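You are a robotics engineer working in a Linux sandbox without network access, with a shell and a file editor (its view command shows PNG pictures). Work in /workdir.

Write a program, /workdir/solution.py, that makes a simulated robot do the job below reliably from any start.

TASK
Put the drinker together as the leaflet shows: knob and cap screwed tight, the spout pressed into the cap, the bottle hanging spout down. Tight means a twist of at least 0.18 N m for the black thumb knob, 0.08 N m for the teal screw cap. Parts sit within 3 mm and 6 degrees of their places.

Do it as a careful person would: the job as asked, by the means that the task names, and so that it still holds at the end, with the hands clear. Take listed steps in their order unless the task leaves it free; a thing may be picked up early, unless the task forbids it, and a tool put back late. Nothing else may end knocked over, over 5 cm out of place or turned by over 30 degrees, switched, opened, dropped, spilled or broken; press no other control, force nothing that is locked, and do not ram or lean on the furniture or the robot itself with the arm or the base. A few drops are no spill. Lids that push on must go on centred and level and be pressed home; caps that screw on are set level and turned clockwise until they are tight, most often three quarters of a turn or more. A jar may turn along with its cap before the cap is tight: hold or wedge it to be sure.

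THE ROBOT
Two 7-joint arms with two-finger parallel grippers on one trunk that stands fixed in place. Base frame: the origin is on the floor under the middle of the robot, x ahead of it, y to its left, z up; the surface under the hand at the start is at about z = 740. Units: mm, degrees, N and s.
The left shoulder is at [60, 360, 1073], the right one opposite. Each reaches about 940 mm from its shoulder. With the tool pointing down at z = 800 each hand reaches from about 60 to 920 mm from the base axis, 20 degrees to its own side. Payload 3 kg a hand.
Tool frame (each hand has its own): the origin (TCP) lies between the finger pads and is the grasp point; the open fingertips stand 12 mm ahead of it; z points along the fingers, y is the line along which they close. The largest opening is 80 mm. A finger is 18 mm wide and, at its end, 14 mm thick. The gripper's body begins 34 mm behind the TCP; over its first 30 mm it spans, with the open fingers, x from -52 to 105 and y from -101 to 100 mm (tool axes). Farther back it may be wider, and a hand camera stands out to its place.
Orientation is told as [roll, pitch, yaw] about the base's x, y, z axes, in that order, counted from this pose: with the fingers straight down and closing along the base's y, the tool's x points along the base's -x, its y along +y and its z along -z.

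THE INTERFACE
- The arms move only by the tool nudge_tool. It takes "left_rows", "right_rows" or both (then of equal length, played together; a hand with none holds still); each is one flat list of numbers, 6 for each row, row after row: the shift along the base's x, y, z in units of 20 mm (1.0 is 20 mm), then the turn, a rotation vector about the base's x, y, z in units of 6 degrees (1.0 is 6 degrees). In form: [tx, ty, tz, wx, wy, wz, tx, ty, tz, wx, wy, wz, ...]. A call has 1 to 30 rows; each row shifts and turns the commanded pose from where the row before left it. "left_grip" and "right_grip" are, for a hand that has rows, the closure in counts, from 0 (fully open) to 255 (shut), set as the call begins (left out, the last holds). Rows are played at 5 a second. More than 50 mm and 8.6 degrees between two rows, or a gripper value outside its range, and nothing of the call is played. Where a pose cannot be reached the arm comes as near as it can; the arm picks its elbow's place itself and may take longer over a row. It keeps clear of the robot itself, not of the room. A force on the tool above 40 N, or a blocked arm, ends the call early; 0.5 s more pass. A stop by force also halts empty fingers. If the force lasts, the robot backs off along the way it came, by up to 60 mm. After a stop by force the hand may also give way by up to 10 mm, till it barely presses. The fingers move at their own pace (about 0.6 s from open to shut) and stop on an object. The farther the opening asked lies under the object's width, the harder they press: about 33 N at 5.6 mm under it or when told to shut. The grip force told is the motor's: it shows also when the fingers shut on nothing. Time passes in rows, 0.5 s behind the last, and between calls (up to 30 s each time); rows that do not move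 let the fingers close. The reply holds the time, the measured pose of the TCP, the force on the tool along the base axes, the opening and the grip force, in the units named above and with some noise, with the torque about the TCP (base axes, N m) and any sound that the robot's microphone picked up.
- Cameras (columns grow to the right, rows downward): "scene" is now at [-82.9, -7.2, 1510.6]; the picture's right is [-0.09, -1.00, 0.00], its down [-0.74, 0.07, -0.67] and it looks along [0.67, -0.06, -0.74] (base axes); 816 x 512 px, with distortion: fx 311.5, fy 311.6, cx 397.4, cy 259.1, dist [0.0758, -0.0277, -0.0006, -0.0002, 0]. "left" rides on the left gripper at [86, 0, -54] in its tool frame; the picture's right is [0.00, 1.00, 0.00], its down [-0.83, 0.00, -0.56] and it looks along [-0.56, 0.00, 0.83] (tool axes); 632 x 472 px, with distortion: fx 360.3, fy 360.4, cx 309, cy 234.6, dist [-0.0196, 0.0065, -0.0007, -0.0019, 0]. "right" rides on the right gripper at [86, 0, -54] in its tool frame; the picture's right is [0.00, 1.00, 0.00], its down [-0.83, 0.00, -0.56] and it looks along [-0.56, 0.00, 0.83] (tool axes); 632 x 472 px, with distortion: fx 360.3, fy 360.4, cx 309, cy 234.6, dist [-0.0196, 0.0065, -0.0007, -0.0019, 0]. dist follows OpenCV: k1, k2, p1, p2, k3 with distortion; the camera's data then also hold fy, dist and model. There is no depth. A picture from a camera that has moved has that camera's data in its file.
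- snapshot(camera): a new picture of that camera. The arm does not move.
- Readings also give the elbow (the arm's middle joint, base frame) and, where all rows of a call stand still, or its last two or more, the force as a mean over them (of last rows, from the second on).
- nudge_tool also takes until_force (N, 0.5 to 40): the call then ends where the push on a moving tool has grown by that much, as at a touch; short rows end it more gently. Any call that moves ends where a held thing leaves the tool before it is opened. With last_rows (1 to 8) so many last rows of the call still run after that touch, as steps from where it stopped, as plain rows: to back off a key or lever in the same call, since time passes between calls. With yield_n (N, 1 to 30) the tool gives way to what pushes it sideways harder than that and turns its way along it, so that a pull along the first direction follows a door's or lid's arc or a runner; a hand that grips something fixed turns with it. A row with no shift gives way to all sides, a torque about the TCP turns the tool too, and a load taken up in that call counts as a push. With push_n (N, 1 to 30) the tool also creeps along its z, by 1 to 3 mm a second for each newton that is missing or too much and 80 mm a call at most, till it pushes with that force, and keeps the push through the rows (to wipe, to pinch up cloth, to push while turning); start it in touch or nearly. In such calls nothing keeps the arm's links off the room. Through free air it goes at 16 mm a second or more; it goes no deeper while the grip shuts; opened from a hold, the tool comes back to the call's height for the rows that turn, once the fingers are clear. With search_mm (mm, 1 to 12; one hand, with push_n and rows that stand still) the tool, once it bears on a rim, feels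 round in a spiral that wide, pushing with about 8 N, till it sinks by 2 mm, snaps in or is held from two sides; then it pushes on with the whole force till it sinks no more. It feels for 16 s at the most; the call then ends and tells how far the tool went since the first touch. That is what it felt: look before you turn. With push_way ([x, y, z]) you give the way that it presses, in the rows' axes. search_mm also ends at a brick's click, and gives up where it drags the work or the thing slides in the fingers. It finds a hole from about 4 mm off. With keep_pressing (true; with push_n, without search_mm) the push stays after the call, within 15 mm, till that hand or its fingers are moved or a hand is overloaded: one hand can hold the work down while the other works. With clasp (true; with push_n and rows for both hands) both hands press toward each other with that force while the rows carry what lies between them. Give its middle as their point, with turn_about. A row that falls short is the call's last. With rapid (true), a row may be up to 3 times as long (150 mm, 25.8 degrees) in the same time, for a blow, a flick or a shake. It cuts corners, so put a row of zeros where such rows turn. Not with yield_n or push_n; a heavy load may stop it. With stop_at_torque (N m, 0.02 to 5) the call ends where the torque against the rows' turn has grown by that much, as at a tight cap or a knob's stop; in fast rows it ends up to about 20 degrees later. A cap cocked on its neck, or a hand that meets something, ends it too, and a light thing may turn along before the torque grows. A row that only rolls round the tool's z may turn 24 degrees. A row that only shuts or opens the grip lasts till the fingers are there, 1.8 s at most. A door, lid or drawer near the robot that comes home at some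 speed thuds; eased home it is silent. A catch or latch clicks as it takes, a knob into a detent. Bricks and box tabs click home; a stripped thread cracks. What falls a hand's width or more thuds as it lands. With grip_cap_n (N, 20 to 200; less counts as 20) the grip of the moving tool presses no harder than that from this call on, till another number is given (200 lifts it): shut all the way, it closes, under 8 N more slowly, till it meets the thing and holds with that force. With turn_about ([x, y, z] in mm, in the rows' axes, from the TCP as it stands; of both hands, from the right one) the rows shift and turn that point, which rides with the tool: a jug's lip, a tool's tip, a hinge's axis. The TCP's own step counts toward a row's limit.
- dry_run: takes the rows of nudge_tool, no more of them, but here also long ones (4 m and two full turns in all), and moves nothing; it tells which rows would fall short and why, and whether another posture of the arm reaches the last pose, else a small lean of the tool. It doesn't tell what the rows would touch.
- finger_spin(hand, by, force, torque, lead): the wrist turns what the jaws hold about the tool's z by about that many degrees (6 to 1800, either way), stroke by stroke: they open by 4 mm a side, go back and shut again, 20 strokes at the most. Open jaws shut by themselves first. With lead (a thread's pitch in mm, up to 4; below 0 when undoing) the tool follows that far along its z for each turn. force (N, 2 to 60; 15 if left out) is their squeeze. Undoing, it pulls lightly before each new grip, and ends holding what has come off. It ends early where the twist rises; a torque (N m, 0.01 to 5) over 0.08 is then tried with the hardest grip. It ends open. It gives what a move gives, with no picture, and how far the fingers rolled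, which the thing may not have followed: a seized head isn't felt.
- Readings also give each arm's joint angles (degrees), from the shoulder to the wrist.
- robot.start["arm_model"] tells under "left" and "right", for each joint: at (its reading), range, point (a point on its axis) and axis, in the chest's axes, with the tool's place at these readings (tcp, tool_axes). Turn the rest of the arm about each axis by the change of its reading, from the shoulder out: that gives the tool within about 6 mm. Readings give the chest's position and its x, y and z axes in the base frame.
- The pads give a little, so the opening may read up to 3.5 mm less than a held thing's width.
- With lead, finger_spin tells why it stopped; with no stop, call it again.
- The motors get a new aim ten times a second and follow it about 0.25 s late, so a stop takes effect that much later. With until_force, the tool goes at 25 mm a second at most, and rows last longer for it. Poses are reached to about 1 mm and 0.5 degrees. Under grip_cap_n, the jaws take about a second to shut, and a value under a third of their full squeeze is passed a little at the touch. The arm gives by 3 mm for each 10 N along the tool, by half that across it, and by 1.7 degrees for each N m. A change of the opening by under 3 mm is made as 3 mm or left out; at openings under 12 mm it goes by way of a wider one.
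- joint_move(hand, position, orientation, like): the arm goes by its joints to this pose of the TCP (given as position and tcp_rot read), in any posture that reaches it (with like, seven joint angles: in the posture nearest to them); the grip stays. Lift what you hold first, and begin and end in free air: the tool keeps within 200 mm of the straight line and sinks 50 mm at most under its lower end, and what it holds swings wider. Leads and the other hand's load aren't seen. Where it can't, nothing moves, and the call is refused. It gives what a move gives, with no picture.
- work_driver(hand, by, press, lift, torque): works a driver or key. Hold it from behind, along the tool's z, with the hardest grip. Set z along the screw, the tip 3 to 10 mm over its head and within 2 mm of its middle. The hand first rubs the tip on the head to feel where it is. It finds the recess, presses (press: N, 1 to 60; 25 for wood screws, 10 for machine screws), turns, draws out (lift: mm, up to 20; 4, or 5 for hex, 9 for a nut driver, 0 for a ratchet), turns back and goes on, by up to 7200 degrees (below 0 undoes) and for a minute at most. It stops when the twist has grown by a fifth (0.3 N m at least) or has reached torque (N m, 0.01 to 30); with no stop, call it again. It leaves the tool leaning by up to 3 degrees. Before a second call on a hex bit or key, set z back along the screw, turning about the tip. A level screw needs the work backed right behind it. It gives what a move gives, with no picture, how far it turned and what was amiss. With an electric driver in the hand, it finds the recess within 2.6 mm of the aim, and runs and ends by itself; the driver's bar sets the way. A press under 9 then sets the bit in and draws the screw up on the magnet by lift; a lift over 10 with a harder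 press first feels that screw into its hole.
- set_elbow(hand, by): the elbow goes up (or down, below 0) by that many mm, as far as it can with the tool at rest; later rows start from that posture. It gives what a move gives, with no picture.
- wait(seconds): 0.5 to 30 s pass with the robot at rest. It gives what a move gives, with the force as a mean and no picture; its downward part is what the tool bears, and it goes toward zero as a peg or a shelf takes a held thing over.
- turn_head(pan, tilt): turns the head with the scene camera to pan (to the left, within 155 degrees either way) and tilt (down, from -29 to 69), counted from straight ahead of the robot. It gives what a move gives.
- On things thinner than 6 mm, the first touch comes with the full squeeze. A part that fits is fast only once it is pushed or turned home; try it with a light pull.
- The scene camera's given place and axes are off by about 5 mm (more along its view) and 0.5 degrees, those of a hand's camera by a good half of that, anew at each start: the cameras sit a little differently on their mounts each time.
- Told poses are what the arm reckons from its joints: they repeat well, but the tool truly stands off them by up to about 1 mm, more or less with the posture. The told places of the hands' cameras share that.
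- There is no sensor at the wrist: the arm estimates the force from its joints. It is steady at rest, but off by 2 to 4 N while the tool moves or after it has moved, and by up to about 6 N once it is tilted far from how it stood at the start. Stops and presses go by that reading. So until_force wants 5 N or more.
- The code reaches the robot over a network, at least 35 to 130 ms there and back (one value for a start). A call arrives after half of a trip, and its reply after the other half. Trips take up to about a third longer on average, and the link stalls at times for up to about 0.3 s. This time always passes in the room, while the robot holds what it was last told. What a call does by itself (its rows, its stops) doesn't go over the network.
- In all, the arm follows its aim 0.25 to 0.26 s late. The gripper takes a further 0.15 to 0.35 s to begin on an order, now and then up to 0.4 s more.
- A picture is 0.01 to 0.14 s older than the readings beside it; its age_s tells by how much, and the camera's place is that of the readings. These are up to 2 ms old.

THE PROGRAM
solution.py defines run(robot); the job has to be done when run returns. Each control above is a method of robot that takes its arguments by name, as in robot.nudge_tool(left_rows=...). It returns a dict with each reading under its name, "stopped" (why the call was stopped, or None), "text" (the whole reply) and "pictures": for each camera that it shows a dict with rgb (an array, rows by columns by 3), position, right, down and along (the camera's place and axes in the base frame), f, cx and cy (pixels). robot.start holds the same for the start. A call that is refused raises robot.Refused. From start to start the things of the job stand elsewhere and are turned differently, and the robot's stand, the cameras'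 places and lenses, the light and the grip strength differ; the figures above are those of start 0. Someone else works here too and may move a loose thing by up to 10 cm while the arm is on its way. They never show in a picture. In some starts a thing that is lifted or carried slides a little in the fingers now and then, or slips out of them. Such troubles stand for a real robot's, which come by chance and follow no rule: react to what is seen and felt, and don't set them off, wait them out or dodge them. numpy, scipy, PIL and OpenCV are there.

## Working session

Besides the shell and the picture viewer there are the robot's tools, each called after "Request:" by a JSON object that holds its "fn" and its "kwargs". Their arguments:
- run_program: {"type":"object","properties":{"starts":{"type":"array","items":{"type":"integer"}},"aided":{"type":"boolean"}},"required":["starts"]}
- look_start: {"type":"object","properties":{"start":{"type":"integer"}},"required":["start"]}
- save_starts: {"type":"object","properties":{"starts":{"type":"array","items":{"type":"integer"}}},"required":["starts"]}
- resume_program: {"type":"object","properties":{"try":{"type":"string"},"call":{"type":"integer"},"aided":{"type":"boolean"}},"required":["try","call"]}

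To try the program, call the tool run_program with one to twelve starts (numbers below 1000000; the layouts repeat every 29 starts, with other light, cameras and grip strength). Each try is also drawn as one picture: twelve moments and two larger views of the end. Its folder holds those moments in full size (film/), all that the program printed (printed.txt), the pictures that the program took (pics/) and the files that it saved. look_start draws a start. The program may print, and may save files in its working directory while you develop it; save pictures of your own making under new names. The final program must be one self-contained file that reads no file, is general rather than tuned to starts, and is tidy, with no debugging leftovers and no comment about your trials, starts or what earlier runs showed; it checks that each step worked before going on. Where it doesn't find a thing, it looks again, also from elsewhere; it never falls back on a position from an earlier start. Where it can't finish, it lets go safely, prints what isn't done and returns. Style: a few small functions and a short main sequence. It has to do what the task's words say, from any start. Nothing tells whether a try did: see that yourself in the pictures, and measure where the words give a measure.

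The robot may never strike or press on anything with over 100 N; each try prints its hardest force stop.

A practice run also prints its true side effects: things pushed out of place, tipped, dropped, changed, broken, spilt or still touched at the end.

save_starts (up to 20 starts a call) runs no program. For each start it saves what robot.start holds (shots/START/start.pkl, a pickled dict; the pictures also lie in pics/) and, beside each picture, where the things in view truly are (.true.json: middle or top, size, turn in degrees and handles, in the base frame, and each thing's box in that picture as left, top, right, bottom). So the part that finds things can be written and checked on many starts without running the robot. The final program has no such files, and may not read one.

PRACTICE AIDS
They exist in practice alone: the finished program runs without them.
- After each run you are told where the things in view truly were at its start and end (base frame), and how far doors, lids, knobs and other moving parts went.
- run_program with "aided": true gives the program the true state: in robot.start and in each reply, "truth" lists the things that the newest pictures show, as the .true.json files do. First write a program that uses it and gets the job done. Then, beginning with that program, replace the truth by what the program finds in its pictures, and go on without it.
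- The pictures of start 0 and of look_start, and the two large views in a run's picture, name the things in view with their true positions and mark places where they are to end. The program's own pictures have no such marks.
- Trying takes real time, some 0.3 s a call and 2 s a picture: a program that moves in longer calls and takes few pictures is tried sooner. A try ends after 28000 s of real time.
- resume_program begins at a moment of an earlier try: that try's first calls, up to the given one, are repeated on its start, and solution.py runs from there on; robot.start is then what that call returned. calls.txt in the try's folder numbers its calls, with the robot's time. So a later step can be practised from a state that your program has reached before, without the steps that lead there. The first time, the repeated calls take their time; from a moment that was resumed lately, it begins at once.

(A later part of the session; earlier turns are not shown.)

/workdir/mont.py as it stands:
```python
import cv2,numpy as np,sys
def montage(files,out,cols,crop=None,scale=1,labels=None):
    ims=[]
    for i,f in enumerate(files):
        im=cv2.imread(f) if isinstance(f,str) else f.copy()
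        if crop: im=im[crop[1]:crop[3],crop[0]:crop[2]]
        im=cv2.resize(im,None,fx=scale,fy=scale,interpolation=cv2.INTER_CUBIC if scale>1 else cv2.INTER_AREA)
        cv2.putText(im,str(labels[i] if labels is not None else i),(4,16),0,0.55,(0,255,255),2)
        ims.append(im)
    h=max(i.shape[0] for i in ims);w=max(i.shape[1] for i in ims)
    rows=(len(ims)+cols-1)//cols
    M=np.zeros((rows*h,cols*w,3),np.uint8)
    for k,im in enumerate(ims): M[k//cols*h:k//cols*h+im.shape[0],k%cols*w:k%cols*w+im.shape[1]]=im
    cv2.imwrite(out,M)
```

Request:
{"fn": "run_program", "kwargs": {"starts": [941,944,947,950,953,956,959,962,965,968,972,975], "aided": false}}

```text
start 941: the program ran to its end; ended at 970 s after 434 calls; force stops 0; side effects: none; picture: runs/058_start941/film.png
truly, at the start (base frame, mm): steel drip dish middle [511.0, -6.0, 764.0], turned -171.0 degrees; square wooden sleeve middle [538.0, 214.0, 785.0], turned -132.0 degrees; ring bracket middle [803.0, 235.0, 758.0], turned 97.0 degrees; drinker bottle middle [749.0, -49.0, 807.0], turned 101.0 degrees; black thumb knob middle [488.0, 65.0, 765.0], turned -121.0 degrees; teal screw cap middle [671.0, -246.0, 769.0], turned 93.0 degrees; steel spout middle [495.0, -94.0, 765.0], turned -61.0 degrees; drinker stand middle [623.0, -40.0, 814.0], turned -90.0 degrees; drinker kit board middle [623.0, -40.0, 759.0], turned -90.0 degrees; drinker leaflet middle [925.0, -66.0, 873.0], turned -94.0 degrees
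truly, at the end (base frame, mm): steel drip dish middle [607.0, -40.0, 778.0], turned -67.0 degrees; square wooden sleeve middle [661.0, -40.0, 799.0], turned -1.0 degrees; ring bracket middle [628.0, -40.0, 843.0], turned -91.0 degrees; drinker bottle middle [608.0, -40.0, 889.0], turned -172.0 degrees; black thumb knob middle [661.0, -40.0, 867.0], turned -176.0 degrees; steel spout middle [608.0, -40.0, 815.0], turned 115.0 degrees
The drinker is put together.

start 944: the program ran to its end; ended at 866 s after 372 calls; force stops 0; side effects: none; picture: runs/058_start944/film.png
truly, at the start (base frame, mm): steel drip dish middle [394.0, 71.0, 764.0], turned 160.0 degrees; square wooden sleeve middle [473.0, 248.0, 785.0], turned -5.0 degrees; ring bracket middle [592.0, 165.0, 766.0], turned 150.0 degrees; drinker bottle middle [431.0, -252.0, 807.0], turned 110.0 degrees; black thumb knob middle [518.0, -2.0, 765.0], turned -162.0 degrees; teal screw cap middle [630.0, -98.0, 769.0], turned 64.0 degrees; steel spout middle [373.0, -122.0, 765.0], turned -131.0 degrees; drinker stand middle [523.0, -90.0, 814.0], turned -90.0 degrees; drinker leaflet middle [815.0, -172.0, 873.0], turned -90.0 degrees; drinker kit board middle [523.0, -90.0, 759.0], turned -90.0 degrees
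truly, at the end (base frame, mm): steel drip dish middle [506.0, -91.0, 778.0], turned 86.0 degrees; square wooden sleeve middle [561.0, -90.0, 799.0], turned -90.0 degrees; ring bracket middle [528.0, -90.0, 843.0], turned -90.0 degrees; drinker bottle middle [507.0, -90.0, 889.0], turned -141.0 degrees; black thumb knob middle [561.0, -90.0, 867.0], turned -156.0 degrees; steel spout middle [507.0, -90.0, 815.0], turned 123.0 degrees
The drinker is put together.

start 947: the program ran to its end; ended at 843 s after 369 calls; force stops 0; side effects: none; picture: runs/058_start947/film.png
truly, at the start (base frame, mm): steel drip dish middle [440.0, 107.0, 764.0], turned -64.0 degrees; square wooden sleeve middle [510.0, 223.0, 785.0], turned 91.0 degrees; ring bracket middle [394.0, -77.0, 754.0], turned 90.0 degrees; drinker bottle middle [499.0, -334.0, 807.0], turned -14.0 degrees; black thumb knob middle [557.0, 296.0, 765.0], turned -145.0 degrees; teal screw cap middle [646.0, 57.0, 769.0], turned -127.0 degrees; steel spout middle [583.0, -197.0, 765.0], turned 32.0 degrees; drinker stand middle [523.0, -40.0, 814.0], turned -90.0 degrees; drinker kit board middle [523.0, -40.0, 759.0], turned -90.0 degrees; drinker leaflet middle [818.0, -67.0, 873.0], turned -95.0 degrees
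truly, at the end (base frame, mm): steel drip dish middle [507.0, -39.0, 778.0], turned -170.0 degrees; square wooden sleeve middle [561.0, -40.0, 799.0], turned 89.0 degrees; ring bracket middle [528.0, -40.0, 843.0], turned -91.0 degrees; drinker bottle middle [507.0, -40.0, 889.0], turned -51.0 degrees; black thumb knob middle [561.0, -40.0, 867.0], turned 130.0 degrees; steel spout middle [507.0, -40.0, 815.0], turned 116.0 degrees
The drinker is put together.

start 950: the program ran to its end; ended at 883 s after 400 calls; force stops 0; side effects: none; picture: runs/058_start950/film.png
truly, at the start (base frame, mm): steel drip dish middle [581.0, 335.0, 764.0], turned -80.0 degrees; square wooden sleeve middle [618.0, -96.0, 785.0], turned 65.0 degrees; ring bracket middle [635.0, 220.0, 766.0], turned -90.0 degrees; drinker bottle middle [691.0, -100.0, 807.0], turned -40.0 degrees; black thumb knob middle [447.0, 10.0, 765.0], turned -171.0 degrees; teal screw cap middle [445.0, -205.0, 769.0], turned -148.0 degrees; steel spout middle [549.0, -306.0, 765.0], turned -86.0 degrees; drinker stand middle [573.0, 10.0, 814.0], turned -90.0 degrees; drinker kit board middle [573.0, 10.0, 759.0], turned -90.0 degrees; drinker leaflet middle [865.0, 22.0, 873.0], turned -86.0 degrees
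truly, at the end (base frame, mm): steel drip dish middle [558.0, 11.0, 778.0], turned 143.0 degrees; square wooden sleeve middle [611.0, 10.0, 799.0], turned -1.0 degrees; ring bracket middle [578.0, 10.0, 843.0], turned -91.0 degrees; drinker bottle middle [557.0, 11.0, 889.0], turned 5.0 degrees; black thumb knob middle [611.0, 10.0, 867.0], turned 168.0 degrees; steel spout middle [557.0, 11.0, 815.0], turned 175.0 degrees
The drinker is put together.

start 953: the program ran to its end; ended at 1065 s after 508 calls; force stops 0; side effects: none; picture: runs/058_start953/film.png
truly, at the start (base frame, mm): steel drip dish middle [588.0, 74.0, 764.0], turned -156.0 degrees; square wooden sleeve middle [464.0, 219.0, 785.0], turned -131.0 degrees; ring bracket middle [319.0, 174.0, 760.0], turned -59.0 degrees; drinker bottle middle [325.0, -13.0, 807.0], turned 147.0 degrees; black thumb knob middle [418.0, 295.0, 765.0], turned 83.0 degrees; teal screw cap middle [355.0, -146.0, 769.0], turned -134.0 degrees; steel spout middle [504.0, -112.0, 765.0], turned 67.0 degrees; drinker leaflet middle [762.0, 99.0, 873.0], turned -91.0 degrees; drinker stand middle [473.0, 10.0, 814.0], turned -90.0 degrees; drinker kit board middle [473.0, 10.0, 759.0], turned -90.0 degrees
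truly, at the end (base frame, mm): steel drip dish middle [457.0, 11.0, 778.0], turned 84.0 degrees; ring bracket middle [478.0, 10.0, 843.0], turned -91.0 degrees; drinker bottle middle [458.0, 10.0, 889.0], turned 168.0 degrees; black thumb knob middle [511.0, 10.0, 867.0], turned 10.0 degrees; steel spout middle [458.0, 10.0, 815.0], turned -85.0 degrees
Trouble: the knob slipped out of the fingers
Trouble: the spout slipped out of the fingers
The drinker is put together.

start 956: the program ran to its end; ended at 997 s after 497 calls; force stops 0; side effects: none; picture: runs/058_start956/film.png
truly, at the start (base frame, mm): steel drip dish middle [611.0, 73.0, 764.0], turned 146.0 degrees; square wooden sleeve middle [493.0, 10.0, 785.0], turned -45.0 degrees; ring bracket middle [451.0, 208.0, 773.0], turned 88.0 degrees; drinker bottle middle [653.0, -281.0, 807.0], turned -20.0 degrees; black thumb knob middle [667.0, -19.0, 765.0], turned -112.0 degrees; teal screw cap middle [599.0, -358.0, 769.0], turned 122.0 degrees; steel spout middle [405.0, -312.0, 765.0], turned 30.0 degrees; drinker stand middle [523.0, -90.0, 814.0], turned -90.0 degrees; drinker kit board middle [523.0, -90.0, 759.0], turned -90.0 degrees; drinker leaflet middle [817.0, -5.0, 873.0], turned -96.0 degrees
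truly, at the end (base frame, mm): steel drip dish middle [507.0, -90.0, 778.0], turned 26.0 degrees; square wooden sleeve middle [561.0, -90.0, 799.0], turned -91.0 degrees; ring bracket middle [528.0, -90.0, 843.0], turned -91.0 degrees; drinker bottle middle [507.0, -89.0, 889.0], turned -56.0 degrees; black thumb knob middle [561.0, -91.0, 867.0], turned -122.0 degrees; steel spout middle [507.0, -89.0, 815.0], turned -25.0 degrees
Trouble: the spout slipped out of the fingers
Trouble: the spout slipped out of the fingers
The drinker is put together.

start 959: the program ran to its end; ended at 919 s after 415 calls; force stops 0; side effects: none; picture: runs/058_start959/film.png
truly, at the start (base frame, mm): steel drip dish middle [454.0, 42.0, 764.0], turned -76.0 degrees; square wooden sleeve middle [619.0, -171.0, 785.0], turned -112.0 degrees; ring bracket middle [478.0, 249.0, 766.0], turned -64.0 degrees; drinker bottle middle [465.0, -106.0, 807.0], turned -60.0 degrees; black thumb knob middle [707.0, 212.0, 765.0], turned 126.0 degrees; teal screw cap middle [669.0, -11.0, 769.0], turned -162.0 degrees; steel spout middle [445.0, -19.0, 765.0], turned 105.0 degrees; drinker stand middle [573.0, 10.0, 814.0], turned -90.0 degrees; drinker leaflet middle [861.0, 27.0, 873.0], turned -96.0 degrees; drinker kit board middle [573.0, 10.0, 759.0], turned -90.0 degrees
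truly, at the end (base frame, mm): steel drip dish middle [556.0, 10.0, 778.0], turned -167.0 degrees; square wooden sleeve middle [611.0, 9.0, 799.0], turned -1.0 degrees; ring bracket middle [578.0, 10.0, 843.0], turned -91.0 degrees; drinker bottle middle [557.0, 10.0, 889.0], turned 42.0 degrees; black thumb knob middle [611.0, 10.0, 867.0], turned 87.0 degrees; steel spout middle [557.0, 10.0, 815.0], turned -18.0 degrees
Trouble: the spout is no longer where it was
The drinker is put together.

start 962: the program ran to its end; ended at 871 s after 401 calls; force stops 0; side effects: none; picture: runs/058_start962/film.png
truly, at the start (base frame, mm): steel drip dish middle [793.0, -63.0, 764.0], turned -93.0 degrees; square wooden sleeve middle [619.0, 160.0, 785.0], turned -8.0 degrees; ring bracket middle [741.0, 226.0, 766.0], turned -15.0 degrees; drinker bottle middle [666.0, -107.0, 807.0], turned 140.0 degrees; black thumb knob middle [576.0, -29.0, 765.0], turned -98.0 degrees; teal screw cap middle [703.0, 137.0, 769.0], turned -33.0 degrees; steel spout middle [565.0, -105.0, 765.0], turned 19.0 degrees; drinker stand middle [673.0, 10.0, 814.0], turned -90.0 degrees; drinker kit board middle [673.0, 10.0, 759.0], turned -90.0 degrees
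truly, at the end (base frame, mm): steel drip dish middle [658.0, 10.0, 778.0], turned 55.0 degrees; square wooden sleeve middle [711.0, 9.0, 799.0], turned 89.0 degrees; ring bracket middle [678.0, 11.0, 843.0], turned -91.0 degrees; drinker bottle middle [658.0, 11.0, 889.0], turned 140.0 degrees; black thumb knob middle [711.0, 10.0, 867.0], turned -168.0 degrees; steel spout middle [658.0, 11.0, 815.0], turned 154.0 degrees
The drinker is put together.

start 965: the program ran to its end; ended at 874 s after 402 calls; force stops 0; side effects: none; picture: runs/058_start965/film.png
truly, at the start (base frame, mm): steel drip dish middle [486.0, -27.0, 764.0], turned -66.0 degrees; square wooden sleeve middle [722.0, -270.0, 785.0], turned -51.0 degrees; ring bracket middle [564.0, 117.0, 766.0], turned -5.0 degrees; drinker bottle middle [548.0, -302.0, 807.0], turned -125.0 degrees; black thumb knob middle [715.0, 8.0, 765.0], turned -90.0 degrees; teal screw cap middle [676.0, -331.0, 769.0], turned 93.0 degrees; steel spout middle [754.0, -147.0, 765.0], turned -155.0 degrees; drinker stand middle [623.0, -90.0, 814.0], turned -90.0 degrees; drinker kit board middle [623.0, -90.0, 759.0], turned -90.0 degrees
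truly, at the end (base frame, mm): steel drip dish middle [607.0, -90.0, 778.0], turned 8.0 degrees; square wooden sleeve middle [661.0, -90.0, 799.0], turned -91.0 degrees; ring bracket middle [628.0, -89.0, 843.0], turned -91.0 degrees; drinker bottle middle [607.0, -89.0, 889.0], turned 43.0 degrees; black thumb knob middle [661.0, -90.0, 867.0], turned -116.0 degrees; steel spout middle [607.0, -89.0, 815.0], turned 100.0 degrees
The drinker is put together.

start 968: the program ran to its end; ended at 1177 s after 570 calls; force stops 0; side effects: none; picture: runs/058_start968/film.png
truly, at the start (base frame, mm): steel drip dish middle [733.0, 5.0, 764.0], turned 96.0 degrees; square wooden sleeve middle [750.0, -143.0, 785.0], turned -148.0 degrees; ring bracket middle [629.0, 301.0, 766.0], turned -171.0 degrees; drinker bottle middle [677.0, 76.0, 807.0], turned -163.0 degrees; black thumb knob middle [754.0, 228.0, 765.0], turned 122.0 degrees; teal screw cap middle [686.0, -327.0, 769.0], turned -141.0 degrees; steel spout middle [517.0, -76.0, 765.0], turned -143.0 degrees; drinker stand middle [623.0, -40.0, 814.0], turned -90.0 degrees; drinker kit board middle [623.0, -40.0, 759.0], turned -90.0 degrees
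truly, at the end (base frame, mm): steel drip dish middle [607.0, -40.0, 778.0], turned -28.0 degrees; square wooden sleeve middle [662.0, -40.0, 799.0], turned -91.0 degrees; ring bracket middle [629.0, -39.0, 843.0], turned -91.0 degrees; drinker bottle middle [608.0, -40.0, 889.0], turned 137.0 degrees; black thumb knob middle [661.0, -40.0, 867.0], turned 83.0 degrees; steel spout middle [608.0, -40.0, 815.0], turned -48.0 degrees
Trouble: the dish is no longer where it was
Trouble: the spout does not go into its place
Trouble: the spout slipped out of the fingers
Trouble: the spout slipped out of the fingers
The drinker is put together.

start 972: the program ran to its end; ended at 895 s after 406 calls; force stops 0; side effects: none; picture: runs/058_start972/film.png
truly, at the start (base frame, mm): steel drip dish middle [502.0, -82.0, 764.0], turned -36.0 degrees; square wooden sleeve middle [757.0, -50.0, 785.0], turned -125.0 degrees; ring bracket middle [596.0, 189.0, 766.0], turned 57.0 degrees; drinker bottle middle [571.0, -255.0, 807.0], turned 53.0 degrees; black thumb knob middle [719.0, 15.0, 765.0], turned -61.0 degrees; teal screw cap middle [572.0, -192.0, 769.0], turned -117.0 degrees; steel spout middle [739.0, 100.0, 765.0], turned -162.0 degrees; drinker stand middle [623.0, 60.0, 814.0], turned -90.0 degrees; drinker kit board middle [623.0, 60.0, 759.0], turned -90.0 degrees
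truly, at the end (base frame, mm): steel drip dish middle [608.0, 60.0, 778.0], turned 38.0 degrees; square wooden sleeve middle [661.0, 60.0, 799.0], turned 180.0 degrees; ring bracket middle [628.0, 60.0, 843.0], turned -91.0 degrees; drinker bottle middle [607.0, 60.0, 889.0], turned 77.0 degrees; black thumb knob middle [661.0, 60.0, 867.0], turned 65.0 degrees; teal screw cap middle [607.0, 60.0, 840.0], turned -84.0 degrees; steel spout middle [607.0, 60.0, 815.0], turned -94.0 degrees
The drinker is put together.

start 975: the program ran to its end; ended at 926 s after 432 calls; force stops 0; side effects: none; picture: runs/058_start975/film.png
truly, at the start (base frame, mm): steel drip dish middle [571.0, 176.0, 764.0], turned -108.0 degrees; square wooden sleeve middle [434.0, -29.0, 785.0], turned -95.0 degrees; ring bracket middle [658.0, 353.0, 766.0], turned -97.0 degrees; drinker bottle middle [577.0, -128.0, 807.0], turned -86.0 degrees; black thumb knob middle [577.0, 349.0, 765.0], turned 2.0 degrees; teal screw cap middle [705.0, -125.0, 769.0], turned 90.0 degrees; steel spout middle [704.0, 80.0, 765.0], turned 11.0 degrees; drinker stand middle [573.0, 60.0, 814.0], turned -90.0 degrees; drinker kit board middle [573.0, 60.0, 759.0], turned -90.0 degrees; drinker leaflet middle [871.0, 100.0, 873.0], turned -98.0 degrees
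truly, at the end (base frame, mm): steel drip dish middle [557.0, 61.0, 778.0], turned 131.0 degrees; ring bracket middle [578.0, 60.0, 843.0], turned -91.0 degrees; drinker bottle middle [558.0, 61.0, 889.0], turned -109.0 degrees; teal screw cap middle [558.0, 61.0, 840.0], turned 76.0 degrees; steel spout middle [558.0, 61.0, 815.0], turned 78.0 degrees
Trouble: the spout slipped out of the fingers
The drinker is put together.
```

```bash
cd /workdir; python3 ends.py 058; python3 t62.py 058; cat ends.py; ls runs/058_start953 runs/058_start953/film
```

```text
058_start941 0.49 0.75 bracket yaw -0.1 ring [-15.6   0.1 102.9] bottle off [ 0.9 -0.1 -0.4] tilt 0.2
058_start944 0.54 0.65 bracket yaw -0.4 ring [-16.1   0.2 102.1] bottle off [ 0.9 -0.5 -0.3] tilt 0.2
058_start947 0.54 0.69 bracket yaw -0.7 ring [-15.7  -0.2 102.1] bottle off [ 0.6 -0.7 -1.6] tilt 0.1
058_start950 0.50 0.74 bracket yaw -0.2 ring [-15.7   0.  101.5] bottle off [-0.1  0.1 -3.2] tilt 0.2
058_start953 0.52 0.61 bracket yaw -0.7 ring [-16.1   0.1 102.1] bottle off [ 0.8 -1.1 -1.2] tilt 0.4
058_start956 0.56 0.51 bracket yaw -0.8 ring [-15.9  -0.  101.3] bottle off [ 0.3  0.3 -1.1] tilt 0.3
058_start959 0.51 0.76 bracket yaw -0.2 ring [-15.8  -0.1 101.8] bottle off [ 0.3 -0.  -2.3] tilt 0.1
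058_start962 0.55 0.74 bracket yaw -0.2 ring [-15.4   0.4 101.7] bottle off [ 1.5  0.1 -2.8] tilt 0.2
058_start965 0.47 0.77 bracket yaw -0.1 ring [-15.6   0.1 102.8] bottle off [ 0.3 -0.1 -0.5] tilt 0.0
058_start968 0.45 0.65 bracket yaw -0.1 ring [-15.8   0.3 102. ] bottle off [ 0.6 -0.4 -2.4] tilt 0.2
058_start972 0.53 0.75 bracket yaw 0.1 ring [-15.8   0.2 102.1] bottle off [-0.2 -0.3  0.1] tilt 0.3
058_start975 0.53 0.65 bracket yaw 0.3 ring [-15.2   0.2 101.9] bottle off [ 1.9  0.5 -1.3] tilt 0.5
import cv2,glob,sys,numpy as np
from mont import montage
ims=[];lab=[]
for d in sorted(glob.glob(f'runs/{sys.argv[1]}_*')):
    fs=sorted((f for f in glob.glob(d+'/pics/*.png') if 'scene' not in f),key=lambda f:int(f.split('/')[-1].split('_')[0]))
    im=cv2.imread(fs[-1]); ims.append(cv2.rotate(im[90:380,170:460],cv2.ROTATE_180)); lab.append(d.split('start')[1])
montage(ims,'v/a.png',4,labels=lab)
runs/058_start953:
calls.txt
film
film.png
pics
printed.txt
solution.py

runs/058_start953/film:
00_0s.png
01_34s.png
02_75s.png
03_104s.png
04_129s.png
05_194s.png
06_251s.png
07_357s.png
08_537s.png
09_694s.png
10_1008s.png
11_1065s.png
```

View /workdir/v/a.png

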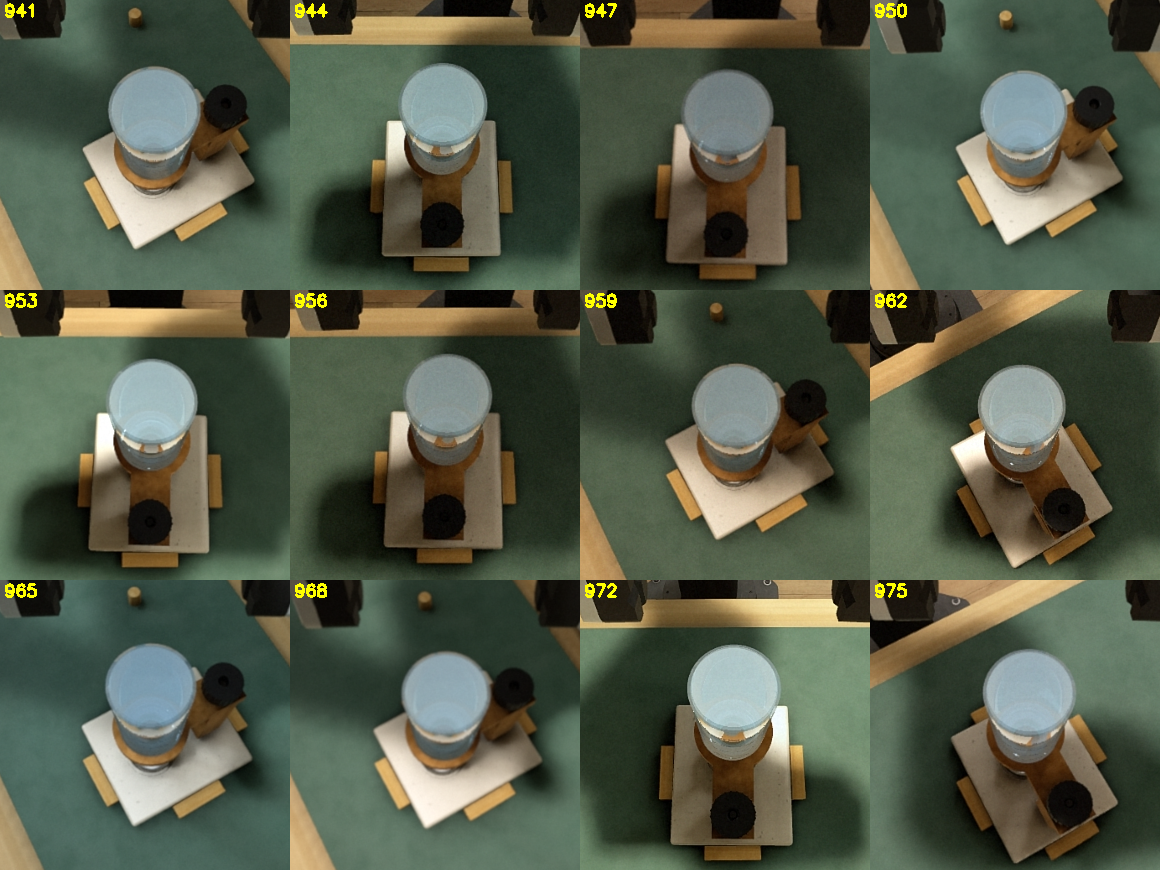

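```bash
cd /workdir; cat devtail.py; cat t90.py; grep -n "finger_spin" runs/058_start944/calls.txt; grep -n "finger_spin" runs/058_start968/calls.txt; cat runs/058_start968/printed.txt; ls runs/*/trace.txt | tail -20
```

```text
# ================= development only
import pickle as _pickle, time as _time, traceback as _tb
np.set_printoptions(precision=1, suppress=True, linewidth=200)
_NAMES={'drinker stand':'stand','teal screw cap':'cap','steel spout':'spout','drinker bottle':'bottle','ring bracket':'bracket','square wooden sleeve':'sleeve','steel drip dish':'dish','black thumb knob':'knob','drinker leaflet':'leaflet'}
def _dec(r):
    r=dict(r)
    if r.get('pictures'): r['pictures']={c:dict(p,rgb=cv2.imdecode(p['rgb'],1)) for c,p in r['pictures'].items()}
    return r
class _Rec:
    def __init__(s, robot):
        s.r, s.Refused, s.log, s.truth, s.n = robot, robot.Refused, [], {}, 0
        s.old=_pickle.load(open(_RESUME[0]+'/log.pkl','rb'))[:_RESUME[1]+1] if _RESUME and type(robot).__name__!='Replay' else None
        s.start = _dec(s.old[0][2]) if s.old else dict(robot.start); s.note('start', {}, s.start); s.out=open('trace.txt','w')
    def note(s, name, k, reply):
        for t in reply.get('truth') or []: s.truth[_NAMES.get(t['name'], t['name'])] = t
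        r = dict(reply)
        if r.get('pictures'): r['pictures'] = {c: dict(p, rgb=cv2.imencode('.png', p['rgb'])[1]) for c, p in r['pictures'].items()}
        s.log.append((name, k, r))
    def say(s,*a): print(*a,file=s.out,flush=True)
    def __getattr__(s, name):
        def call(**k):
            try:
                if s.old and len(s.log)<len(s.old):
                    n,_,reply=s.old[len(s.log)]; assert n==name,(len(s.log),n,name)
                    if isinstance(reply,str): raise s.Refused(reply)
                    reply=_dec(reply)
                else: reply = getattr(s.r, name)(**k)
            except s.Refused as e:
                s.log.append((name,k,str(e))); s.say('   REFUSED',name,k,e); raise
            s.note(name, k, reply); s.n+=1
            h = k.get('hand') or ('left' if 'left_rows' in k else 'right' if 'right_rows' in k else None)
            if h:
                o={a:b for a,b in k.items() if not a.endswith('rows') and a not in('hand','position','orientation','like')}
                extra=[x for x in reply['text'].split('\n') if not x.startswith(('stops so far','left_','right_','chest','head','time_s','left joints','right joints'))]
                s.say(f"   #{len(s.log)-1} {reply['time_s']:.0f}s {name[:5]} {h[0]}", np.array(reply[h+'_position']), np.array(reply[h+'_tcp_rot']), 'F', np.array(reply[h+'_ft_force']), 'M', reply[h+'_moment'], 'op', reply[h+'_opening'], o or '', ' | '.join(extra)[:260].replace('the force on the tool changed by as much as was asked; the commanded pose now lies on the row\'s line, as far along as the tool got','touch'))
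            elif name not in('wait','snapshot') or 'heard' in reply.get('text',''): s.say(f'   #{len(s.log)-1}',name,k,reply.get('text','')[-80:])
            return reply
        return call
def _true(name):
    t=_R.truth.get('bottle' if 'bottle' in name else name); return t
def _cmp(name,pose):
    t=_true(name)
    if t is None or pose is None: return 'no truth' if t is None else 'None'
    mid=carry(pose,np.array([[0,0,57.]]))[0] if name=='stand' else carry(pose,np.array([[0,0,50.]]))[0] if 'bottle' in name else PARTS[name].shape.middle(pose)
    return f"err {mid-t['centre']} tilt {angle(pose[:3,2],UP):.0f}/{t['tilt']} at {np.array(t['centre'])}"
_judge=judge
_judge_resting=judge_resting; _QUIET=[0]
def judge_resting(part,poses,views,stand):
    t=_time.time(); _QUIET[0]+=1; f=_judge_resting(part,poses,views,stand); _QUIET[0]-=1; return _told(part.shape,poses,views,f,t)
_in_hand=in_hand
def in_hand(shape,tool,grasp,views):
    t=_time.time(); _QUIET[0]+=1; f=_in_hand(shape,tool,grasp,views); _QUIET[0]-=1; return _told(shape,[],views,f,t)
def judge(shape,poses,views,spread,*a,**k):
    t=_time.time(); f=_judge(shape,poses,views,spread,*a,**k)
    return f if _QUIET[0] else _told(shape,poses,views,f,t)
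def _told(shape,poses,views,f,t):
    name=[n for n,p in SHAPES.items() if p is shape][0]
    _R.say(f' @{len(_R.log)-1} judge {name} n{len(poses)} v{len(views)} score {f.score:.2f}',_cmp(name,f.pose),f'{_time.time()-t:.1f}s')
    if _SHOW is not None and f.pose is not None: _SHOW.append((len(_R.log)-1,name,f,shape,[(v,list(v.screens)) for v in views]))
    return f
_plan=plan
def plan(cell,name,*a,**k):
    t=_time.time(); w=_plan(cell,name,*a,**k)
    _R.say(f' plan {name}', w.arm and f'{w.arm.side} cost {w.cost:.1f} w{w.grasp.width} at {w.grasp.pose[:3,3]} dir {w.grasp.pose[:3,2]}',f'{_time.time()-t:.1f}s'); return w
_inspect=inspect
def inspect(arm,view):
    g=arm.grasp.pose; _inspect(arm,view); d=inv(arm.grasp.pose)@g
    _R.say(f' in hand {arm.load}: origin {inv(arm.grasp.pose)[:3,3]} change {(inv(arm.grasp.pose)-inv(g))[:3,3]} turn {rotvec(d)}')
def _tinit(s,m): Exception.__init__(s,m); _R.say('!! TROUBLE',m)
Trouble.__init__=_tinit
_SHOW=None
_run=run
def run(robot):
    global _R
    _R=_Rec(robot); t=_time.time(); c=_time.process_time()
    try: _run(_R)
    except Exception: _R.say(_tb.format_exc()); print(_tb.format_exc().strip().split('\n')[-1][:200])
    print(f'real {_time.time()-t:.0f}s cpu {_time.process_time()-c:.0f}s')
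    if type(robot).__name__!='Replay': _pickle.dump(_R.log,open('log.pkl','wb'))
import glob,cv2,sys,json,numpy as np
from mont import montage
d=sys.argv[1]; a,b=int(sys.argv[2]),int(sys.argv[3])
num=lambda f:int(f.split('/')[-1].split('_')[0])
fs=sorted((f for f in glob.glob(d+'/pics/*.png') if 'scene' not in f and a<=num(f)<=b),key=num)
ims=[];lab=[]
for f in fs:
    j=json.load(open(f.replace('.png','.json')))
    if j['position'][2]>1170: continue
    im=cv2.imread(f)[150:430,170:450]; im=(255*(im/255)**.75).astype(np.uint8)
    ims.append(cv2.rotate(im,cv2.ROTATE_180)); lab.append(f"{num(f)}{f.split('_')[-1][0]} {np.round(j['position']).astype(int).tolist()}".replace(' ',''))
print(len(fs),len(ims)); montage(ims[:35],sys.argv[4],7,labels=lab[:35])
206:206 403.3 s finger_spin
208:208 457.2 s finger_spin
210:210 511.1 s finger_spin
212:212 524.9 s finger_spin
214:214 538.1 s finger_spin
273:273 656.6 s finger_spin
293:293 742.7 s finger_spin
233:233 463.0 s finger_spin
235:235 514.7 s finger_spin
237:237 566.7 s finger_spin
239:239 579.5 s finger_spin
241:241 592.5 s finger_spin
300:300 706.4 s finger_spin
320:320 789.0 s finger_spin
Trouble: the dish is no longer where it was
Trouble: the spout does not go into its place
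Trouble: the spout slipped out of the fingers
Trouble: the spout slipped out of the fingers
The drinker is put together.
runs/042_start746/trace.txt
runs/042_start775/trace.txt
runs/043_start507/trace.txt
runs/043_start511/trace.txt
runs/043_start543/trace.txt
runs/044_start572/trace.txt
runs/044_start688/trace.txt
runs/046_start819/trace.txt
runs/046_start823/trace.txt
runs/049_start823/trace.txt
runs/050_start813/trace.txt
runs/050_start831/trace.txt
runs/050_start839/trace.txt
runs/054_start819/trace.txt
runs/054_start853/trace.txt
runs/054_start871/trace.txt
runs/054_start888/trace.txt
runs/055_start851/trace.txt
runs/056_start851/trace.txt
runs/057_start851/trace.txt
```

```bash
cd /workdir; cat p/2_kit.py; grep -h "finger_spin" runs/04*/trace.txt 2>/dev/null | head -20
```

```text
# ---------------------------------------------------------------- the kit (a part's origin is the middle of its foot)

TABLE_HEIGHT, BOARD_THICKNESS, BOARD_SIZE = 740, 17, np.array([300, 780])
POST_X, RING_X = 38, -16
BASE_TOP, SLEEVE_TOP, BRACKET_TOP, THREAD_START = 14, 70, 102, 107.3
SHOULDER, CAP_ON_NECK, CAP_STARTED, CAP_TIGHT, SPOUT_PRESSED = 80, 93, 91, 86.4, 102.3
STUD_PITCH, NECK_PITCH = 1, 3

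FLOOR = Shape(100, green=[Box(-BOARD_THICKNESS, 0, *BOARD_SIZE / 2)], pine=[Box(-200, -BOARD_THICKNESS, 900, 900)])
FIXTURES = Shape(2, pine=[Box(0, 10, 6, 24, x=68.3), Box(0, 10, 6, 24, x=-68.3), Box(0, 10, 24, 6, y=58.3),
                          Box(0, 10, 24, 6, y=-58.3), Round(0, 15, 6, 49.5, 150), Round(0, 20, 6, 37, 260),
                          Box(0, 22, 4, 22, -37.5, 260), Round(0, 8, 12, 0, -245)])
LEAFLET = Shape(5, white=[Box(0, 300, 40, 213, x=39)])
LEAFLET_FACE = Shape(4, white=[Box(0, 297, 0.3, 210)])
LEAFLET_LEAN = 27
STAND = Shape(2.5, [Round(13.2, 15.8, 20.6, RING_X)],
              steel=[Box(0.9, 12.5, 61.3, 51.3), Round(12.5, 15.8, 23.5, RING_X), Box(12.5, 97.9, 7, 7, POST_X),
                     Round(97.9, 112.8, 3, POST_X)])
BOARD = Shape(6, green=[Box(-BOARD_THICKNESS, -0.8, *BOARD_SIZE / 2 - 0.3)])
BOTTLE = [Round(0.5, 78, 20.8), Round(78, 85.3, 15.2), Round(85.3, 99.7, 11)]


def cap(z):
    return [Round(z, z + 14.9, 15), Round(z + 14.9, z + 23.7, 9.9)]


def spout(z):
    return dict(red=[Round(z, z + 7.8, 5.6), Round(z + 7.8, z + 17.8, 8.35)], steel=[Round(z + 17.8, z + 41.2, 2.9)])


Grasp = namedtuple("Grasp", "pose width cost")
Part = namedtuple("Part", "shape twins rests grasps")


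def grasps(width, spots, cost=0, best=0, ways=(SAME,), ahead=3):
    """Pinches at the spots (x, z), from every side round the closing axis; `best` degrees from above is best."""
    return [Grasp(shift(x, 0, z) @ way @ turn(y=tilt) @ DOWN @ shift(z=-ahead), width,
                  cost + 2 * n + 0.1 * abs(abs(tilt) - best))
            for n, (x, z) in enumerate(spots) for way in ways for tilt in (-9, 9, *range(-165, 181, 15))]


def rests(*tilts):
    """Ways to lie, the usual one first: turned about y by each tilt, and in every direction unless upright."""
    return [yaw @ turn(y=tilt) for tilt in tilts for yaw in (yaws(15) if tilt % 180 else [SAME])]


def capped(z):
    """The bottle with its cap at this height."""
    return Part(Shape(1.5, [Round(z + 14, z + 24, 6.6)], blue=BOTTLE, teal=cap(z)), ROUND, rests(0, 90),
                grasps(30, [(0, z + 11)]) + grasps(42, [(0, 30), (0, 60)], 3, best=180))


ROUND, SQUARE = yaws(15), yaws(90)
PARTS = {
    "bracket": Part(Shape(2, [Box(0, 32, 7.4, 7.4), Round(22, 32, 16.4, -54)],
                          wood=[Box(0, 22, 12, 12), Box(22, 32, 24, 13, -10), Round(22, 32, 25.9, -54)]),
                    np.array([SAME]),
                    [yaw @ lie for yaw in yaws(15) for lie in (
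                        turn(y=-18), SAME, turn(y=-30), turn(y=-15) @ turn(x=20), turn(y=-15) @ turn(x=-20), DOWN,
                        turn(y=12) @ turn(x=90), turn(y=12) @ turn(x=-90))],
                    grasps(28, [(0, 28), (-8, 28), (-17, 28)], ways=shift(y=1.2) @ yaws(180))
                    + grasps(24, [(0, 9)], 8, ways=yaws(180))
                    + grasps(52, [(-54, 28)], 8, ways=[turn(z=yaw) for yaw in (0, 30, 150, 180, 210, 330)])
                    + grasps(10, [(-54, 27)], 15, ways=[turn(z=yaw) @ shift(y=20) @ turn(x=-90) @ flip
                                                        for yaw in (0, 45, 90, 135, 180) for flip in yaws(180)])),
    "sleeve": Part(Shape(1.5, [Box(0, 56, 7.4, 7.4)], wood=[Box(0, 56, 12, 12)]),
                   np.vstack([SQUARE, shift(z=56) @ DOWN @ SQUARE]),
                   [turn(z=yaw) for yaw in range(0, 90, 10)] + rests(90)[:12],
                   grasps(24, [(0, 47), (0, 52)]) + grasps(24, [(0, 47)], 3, ahead=6)
                   + grasps(56, [(0, 28)], 25, ways=[turn(x=90)], ahead=7)),
    "bottle": Part(Shape(2, [Round(85, 100, 9.4)], blue=BOTTLE), ROUND, rests(0, 90),
                   grasps(42, [(0, 68), (0, 50)], 3) + grasps(22, [(0, 94)])),
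    "dish": Part(Shape(1.5, [Round(1.5, 14, 18.1)], steel=[Round(0, 1.2, 16), Round(1.2, 14, 19.2)]), ROUND,
                 rests(0, 180), grasps(39, [(0, 15.5)]) + grasps(39, [(0, 2)], 3, best=180)),
    "knob": Part(Shape(1, [Round(0, 17, 3.5)], black=[Round(0, 4, 10), Round(4, 16.8, 13.1)]), ROUND, rests(0, 90, 180),
                 grasps(26, [(0, 12), (0, 15)]) + grasps(26, [(0, 5)], 3, best=180)
                 + grasps(26, [(0, 10)], 5, ahead=6)),
    "cap": Part(Shape(1, [Round(0, 13, 11.5), Round(14, 24, 6.6)], teal=cap(0)), ROUND, rests(0, 90, 180),
                grasps(30, [(0, 12), (0, 15)]) + grasps(30, [(0, 4)], 3, best=180)),
    "spout": Part(Shape(0.8, **spout(0)), ROUND, rests(90, 0),
                  grasps(6, [(0, 28.5)], best=90, ahead=6.5) + grasps(16.5, [(0, 13)], 10, best=90, ahead=6.5)
                  + [Grasp(shift(z=20.6) @ turn(x=way) @ shift(x=off, z=-6.5), 41.2, 12 + 2 * abs(off))
                     for way in (90, -90) for off in (0, -4, 4)]),
    "capped bottle": capped(CAP_STARTED),
    "shut bottle": capped(CAP_TIGHT),
    "whole bottle": Part(Shape(1.5, blue=BOTTLE, teal=cap(CAP_TIGHT), **spout(SPOUT_PRESSED)), ROUND, rests(90, 0),
                         grasps(42, [(0, 30), (0, 15), (0, 60)], best=180)),
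}
SHAPES = dict(floor=FLOOR, fixtures=FIXTURES, stand=STAND, leaflet=LEAFLET,
              **{name: part.shape for name, part in PARTS.items()})


# ---------------------------------------------------------------- the hands (tool frame)

CAMERA = frame([86, 0, -54], [[0, 1, 0], [-0.8268, 0, -0.5625], [-0.5625, 0, 0.8268]])
PAD_EDGES = np.array([[[-8.5, 1.5, -5.4], [-8.6, 7.0, -5.5]], [[8.55, 9.4, -3.8], [8.4, 9.4, 9.2]],
                      [[7.5, 2.0, 10.7], [7.5, 8.5, 10.85]], [[-7.3, 8.0, -5.55], [6.2, 8.0, -5.55]]])
PAD_MIDDLE = np.array([1.0, 4.5, 0.0])


@lru_cache(maxsize=None)
def fingers(opening):
    return Shape(1.5, white=[Box(z0, z1, hx, (y1 - y0) / 2, y=side * (opening + y0 + y1) / 2) for side in (1, -1)
                             for z0, z1, hx, y0, y1 in ((-6, 11.5, 9, 0, 14.5), (-20, -6, 10, 8, 22),
                                                        (-34, -20, 11, 12, 27))])


HAND = Shape(3, white=[Box(-60, -34, 22, 102), Box(-110, -60, 31, 102), Box(-82, -46, 14, 16, -40),
                       Box(-88, -47, 20, 16, 92), Box(-102, -68, 30, 14, 55), Round(-160, -110, 80),
                       Round(-250, -160, 55)])
```

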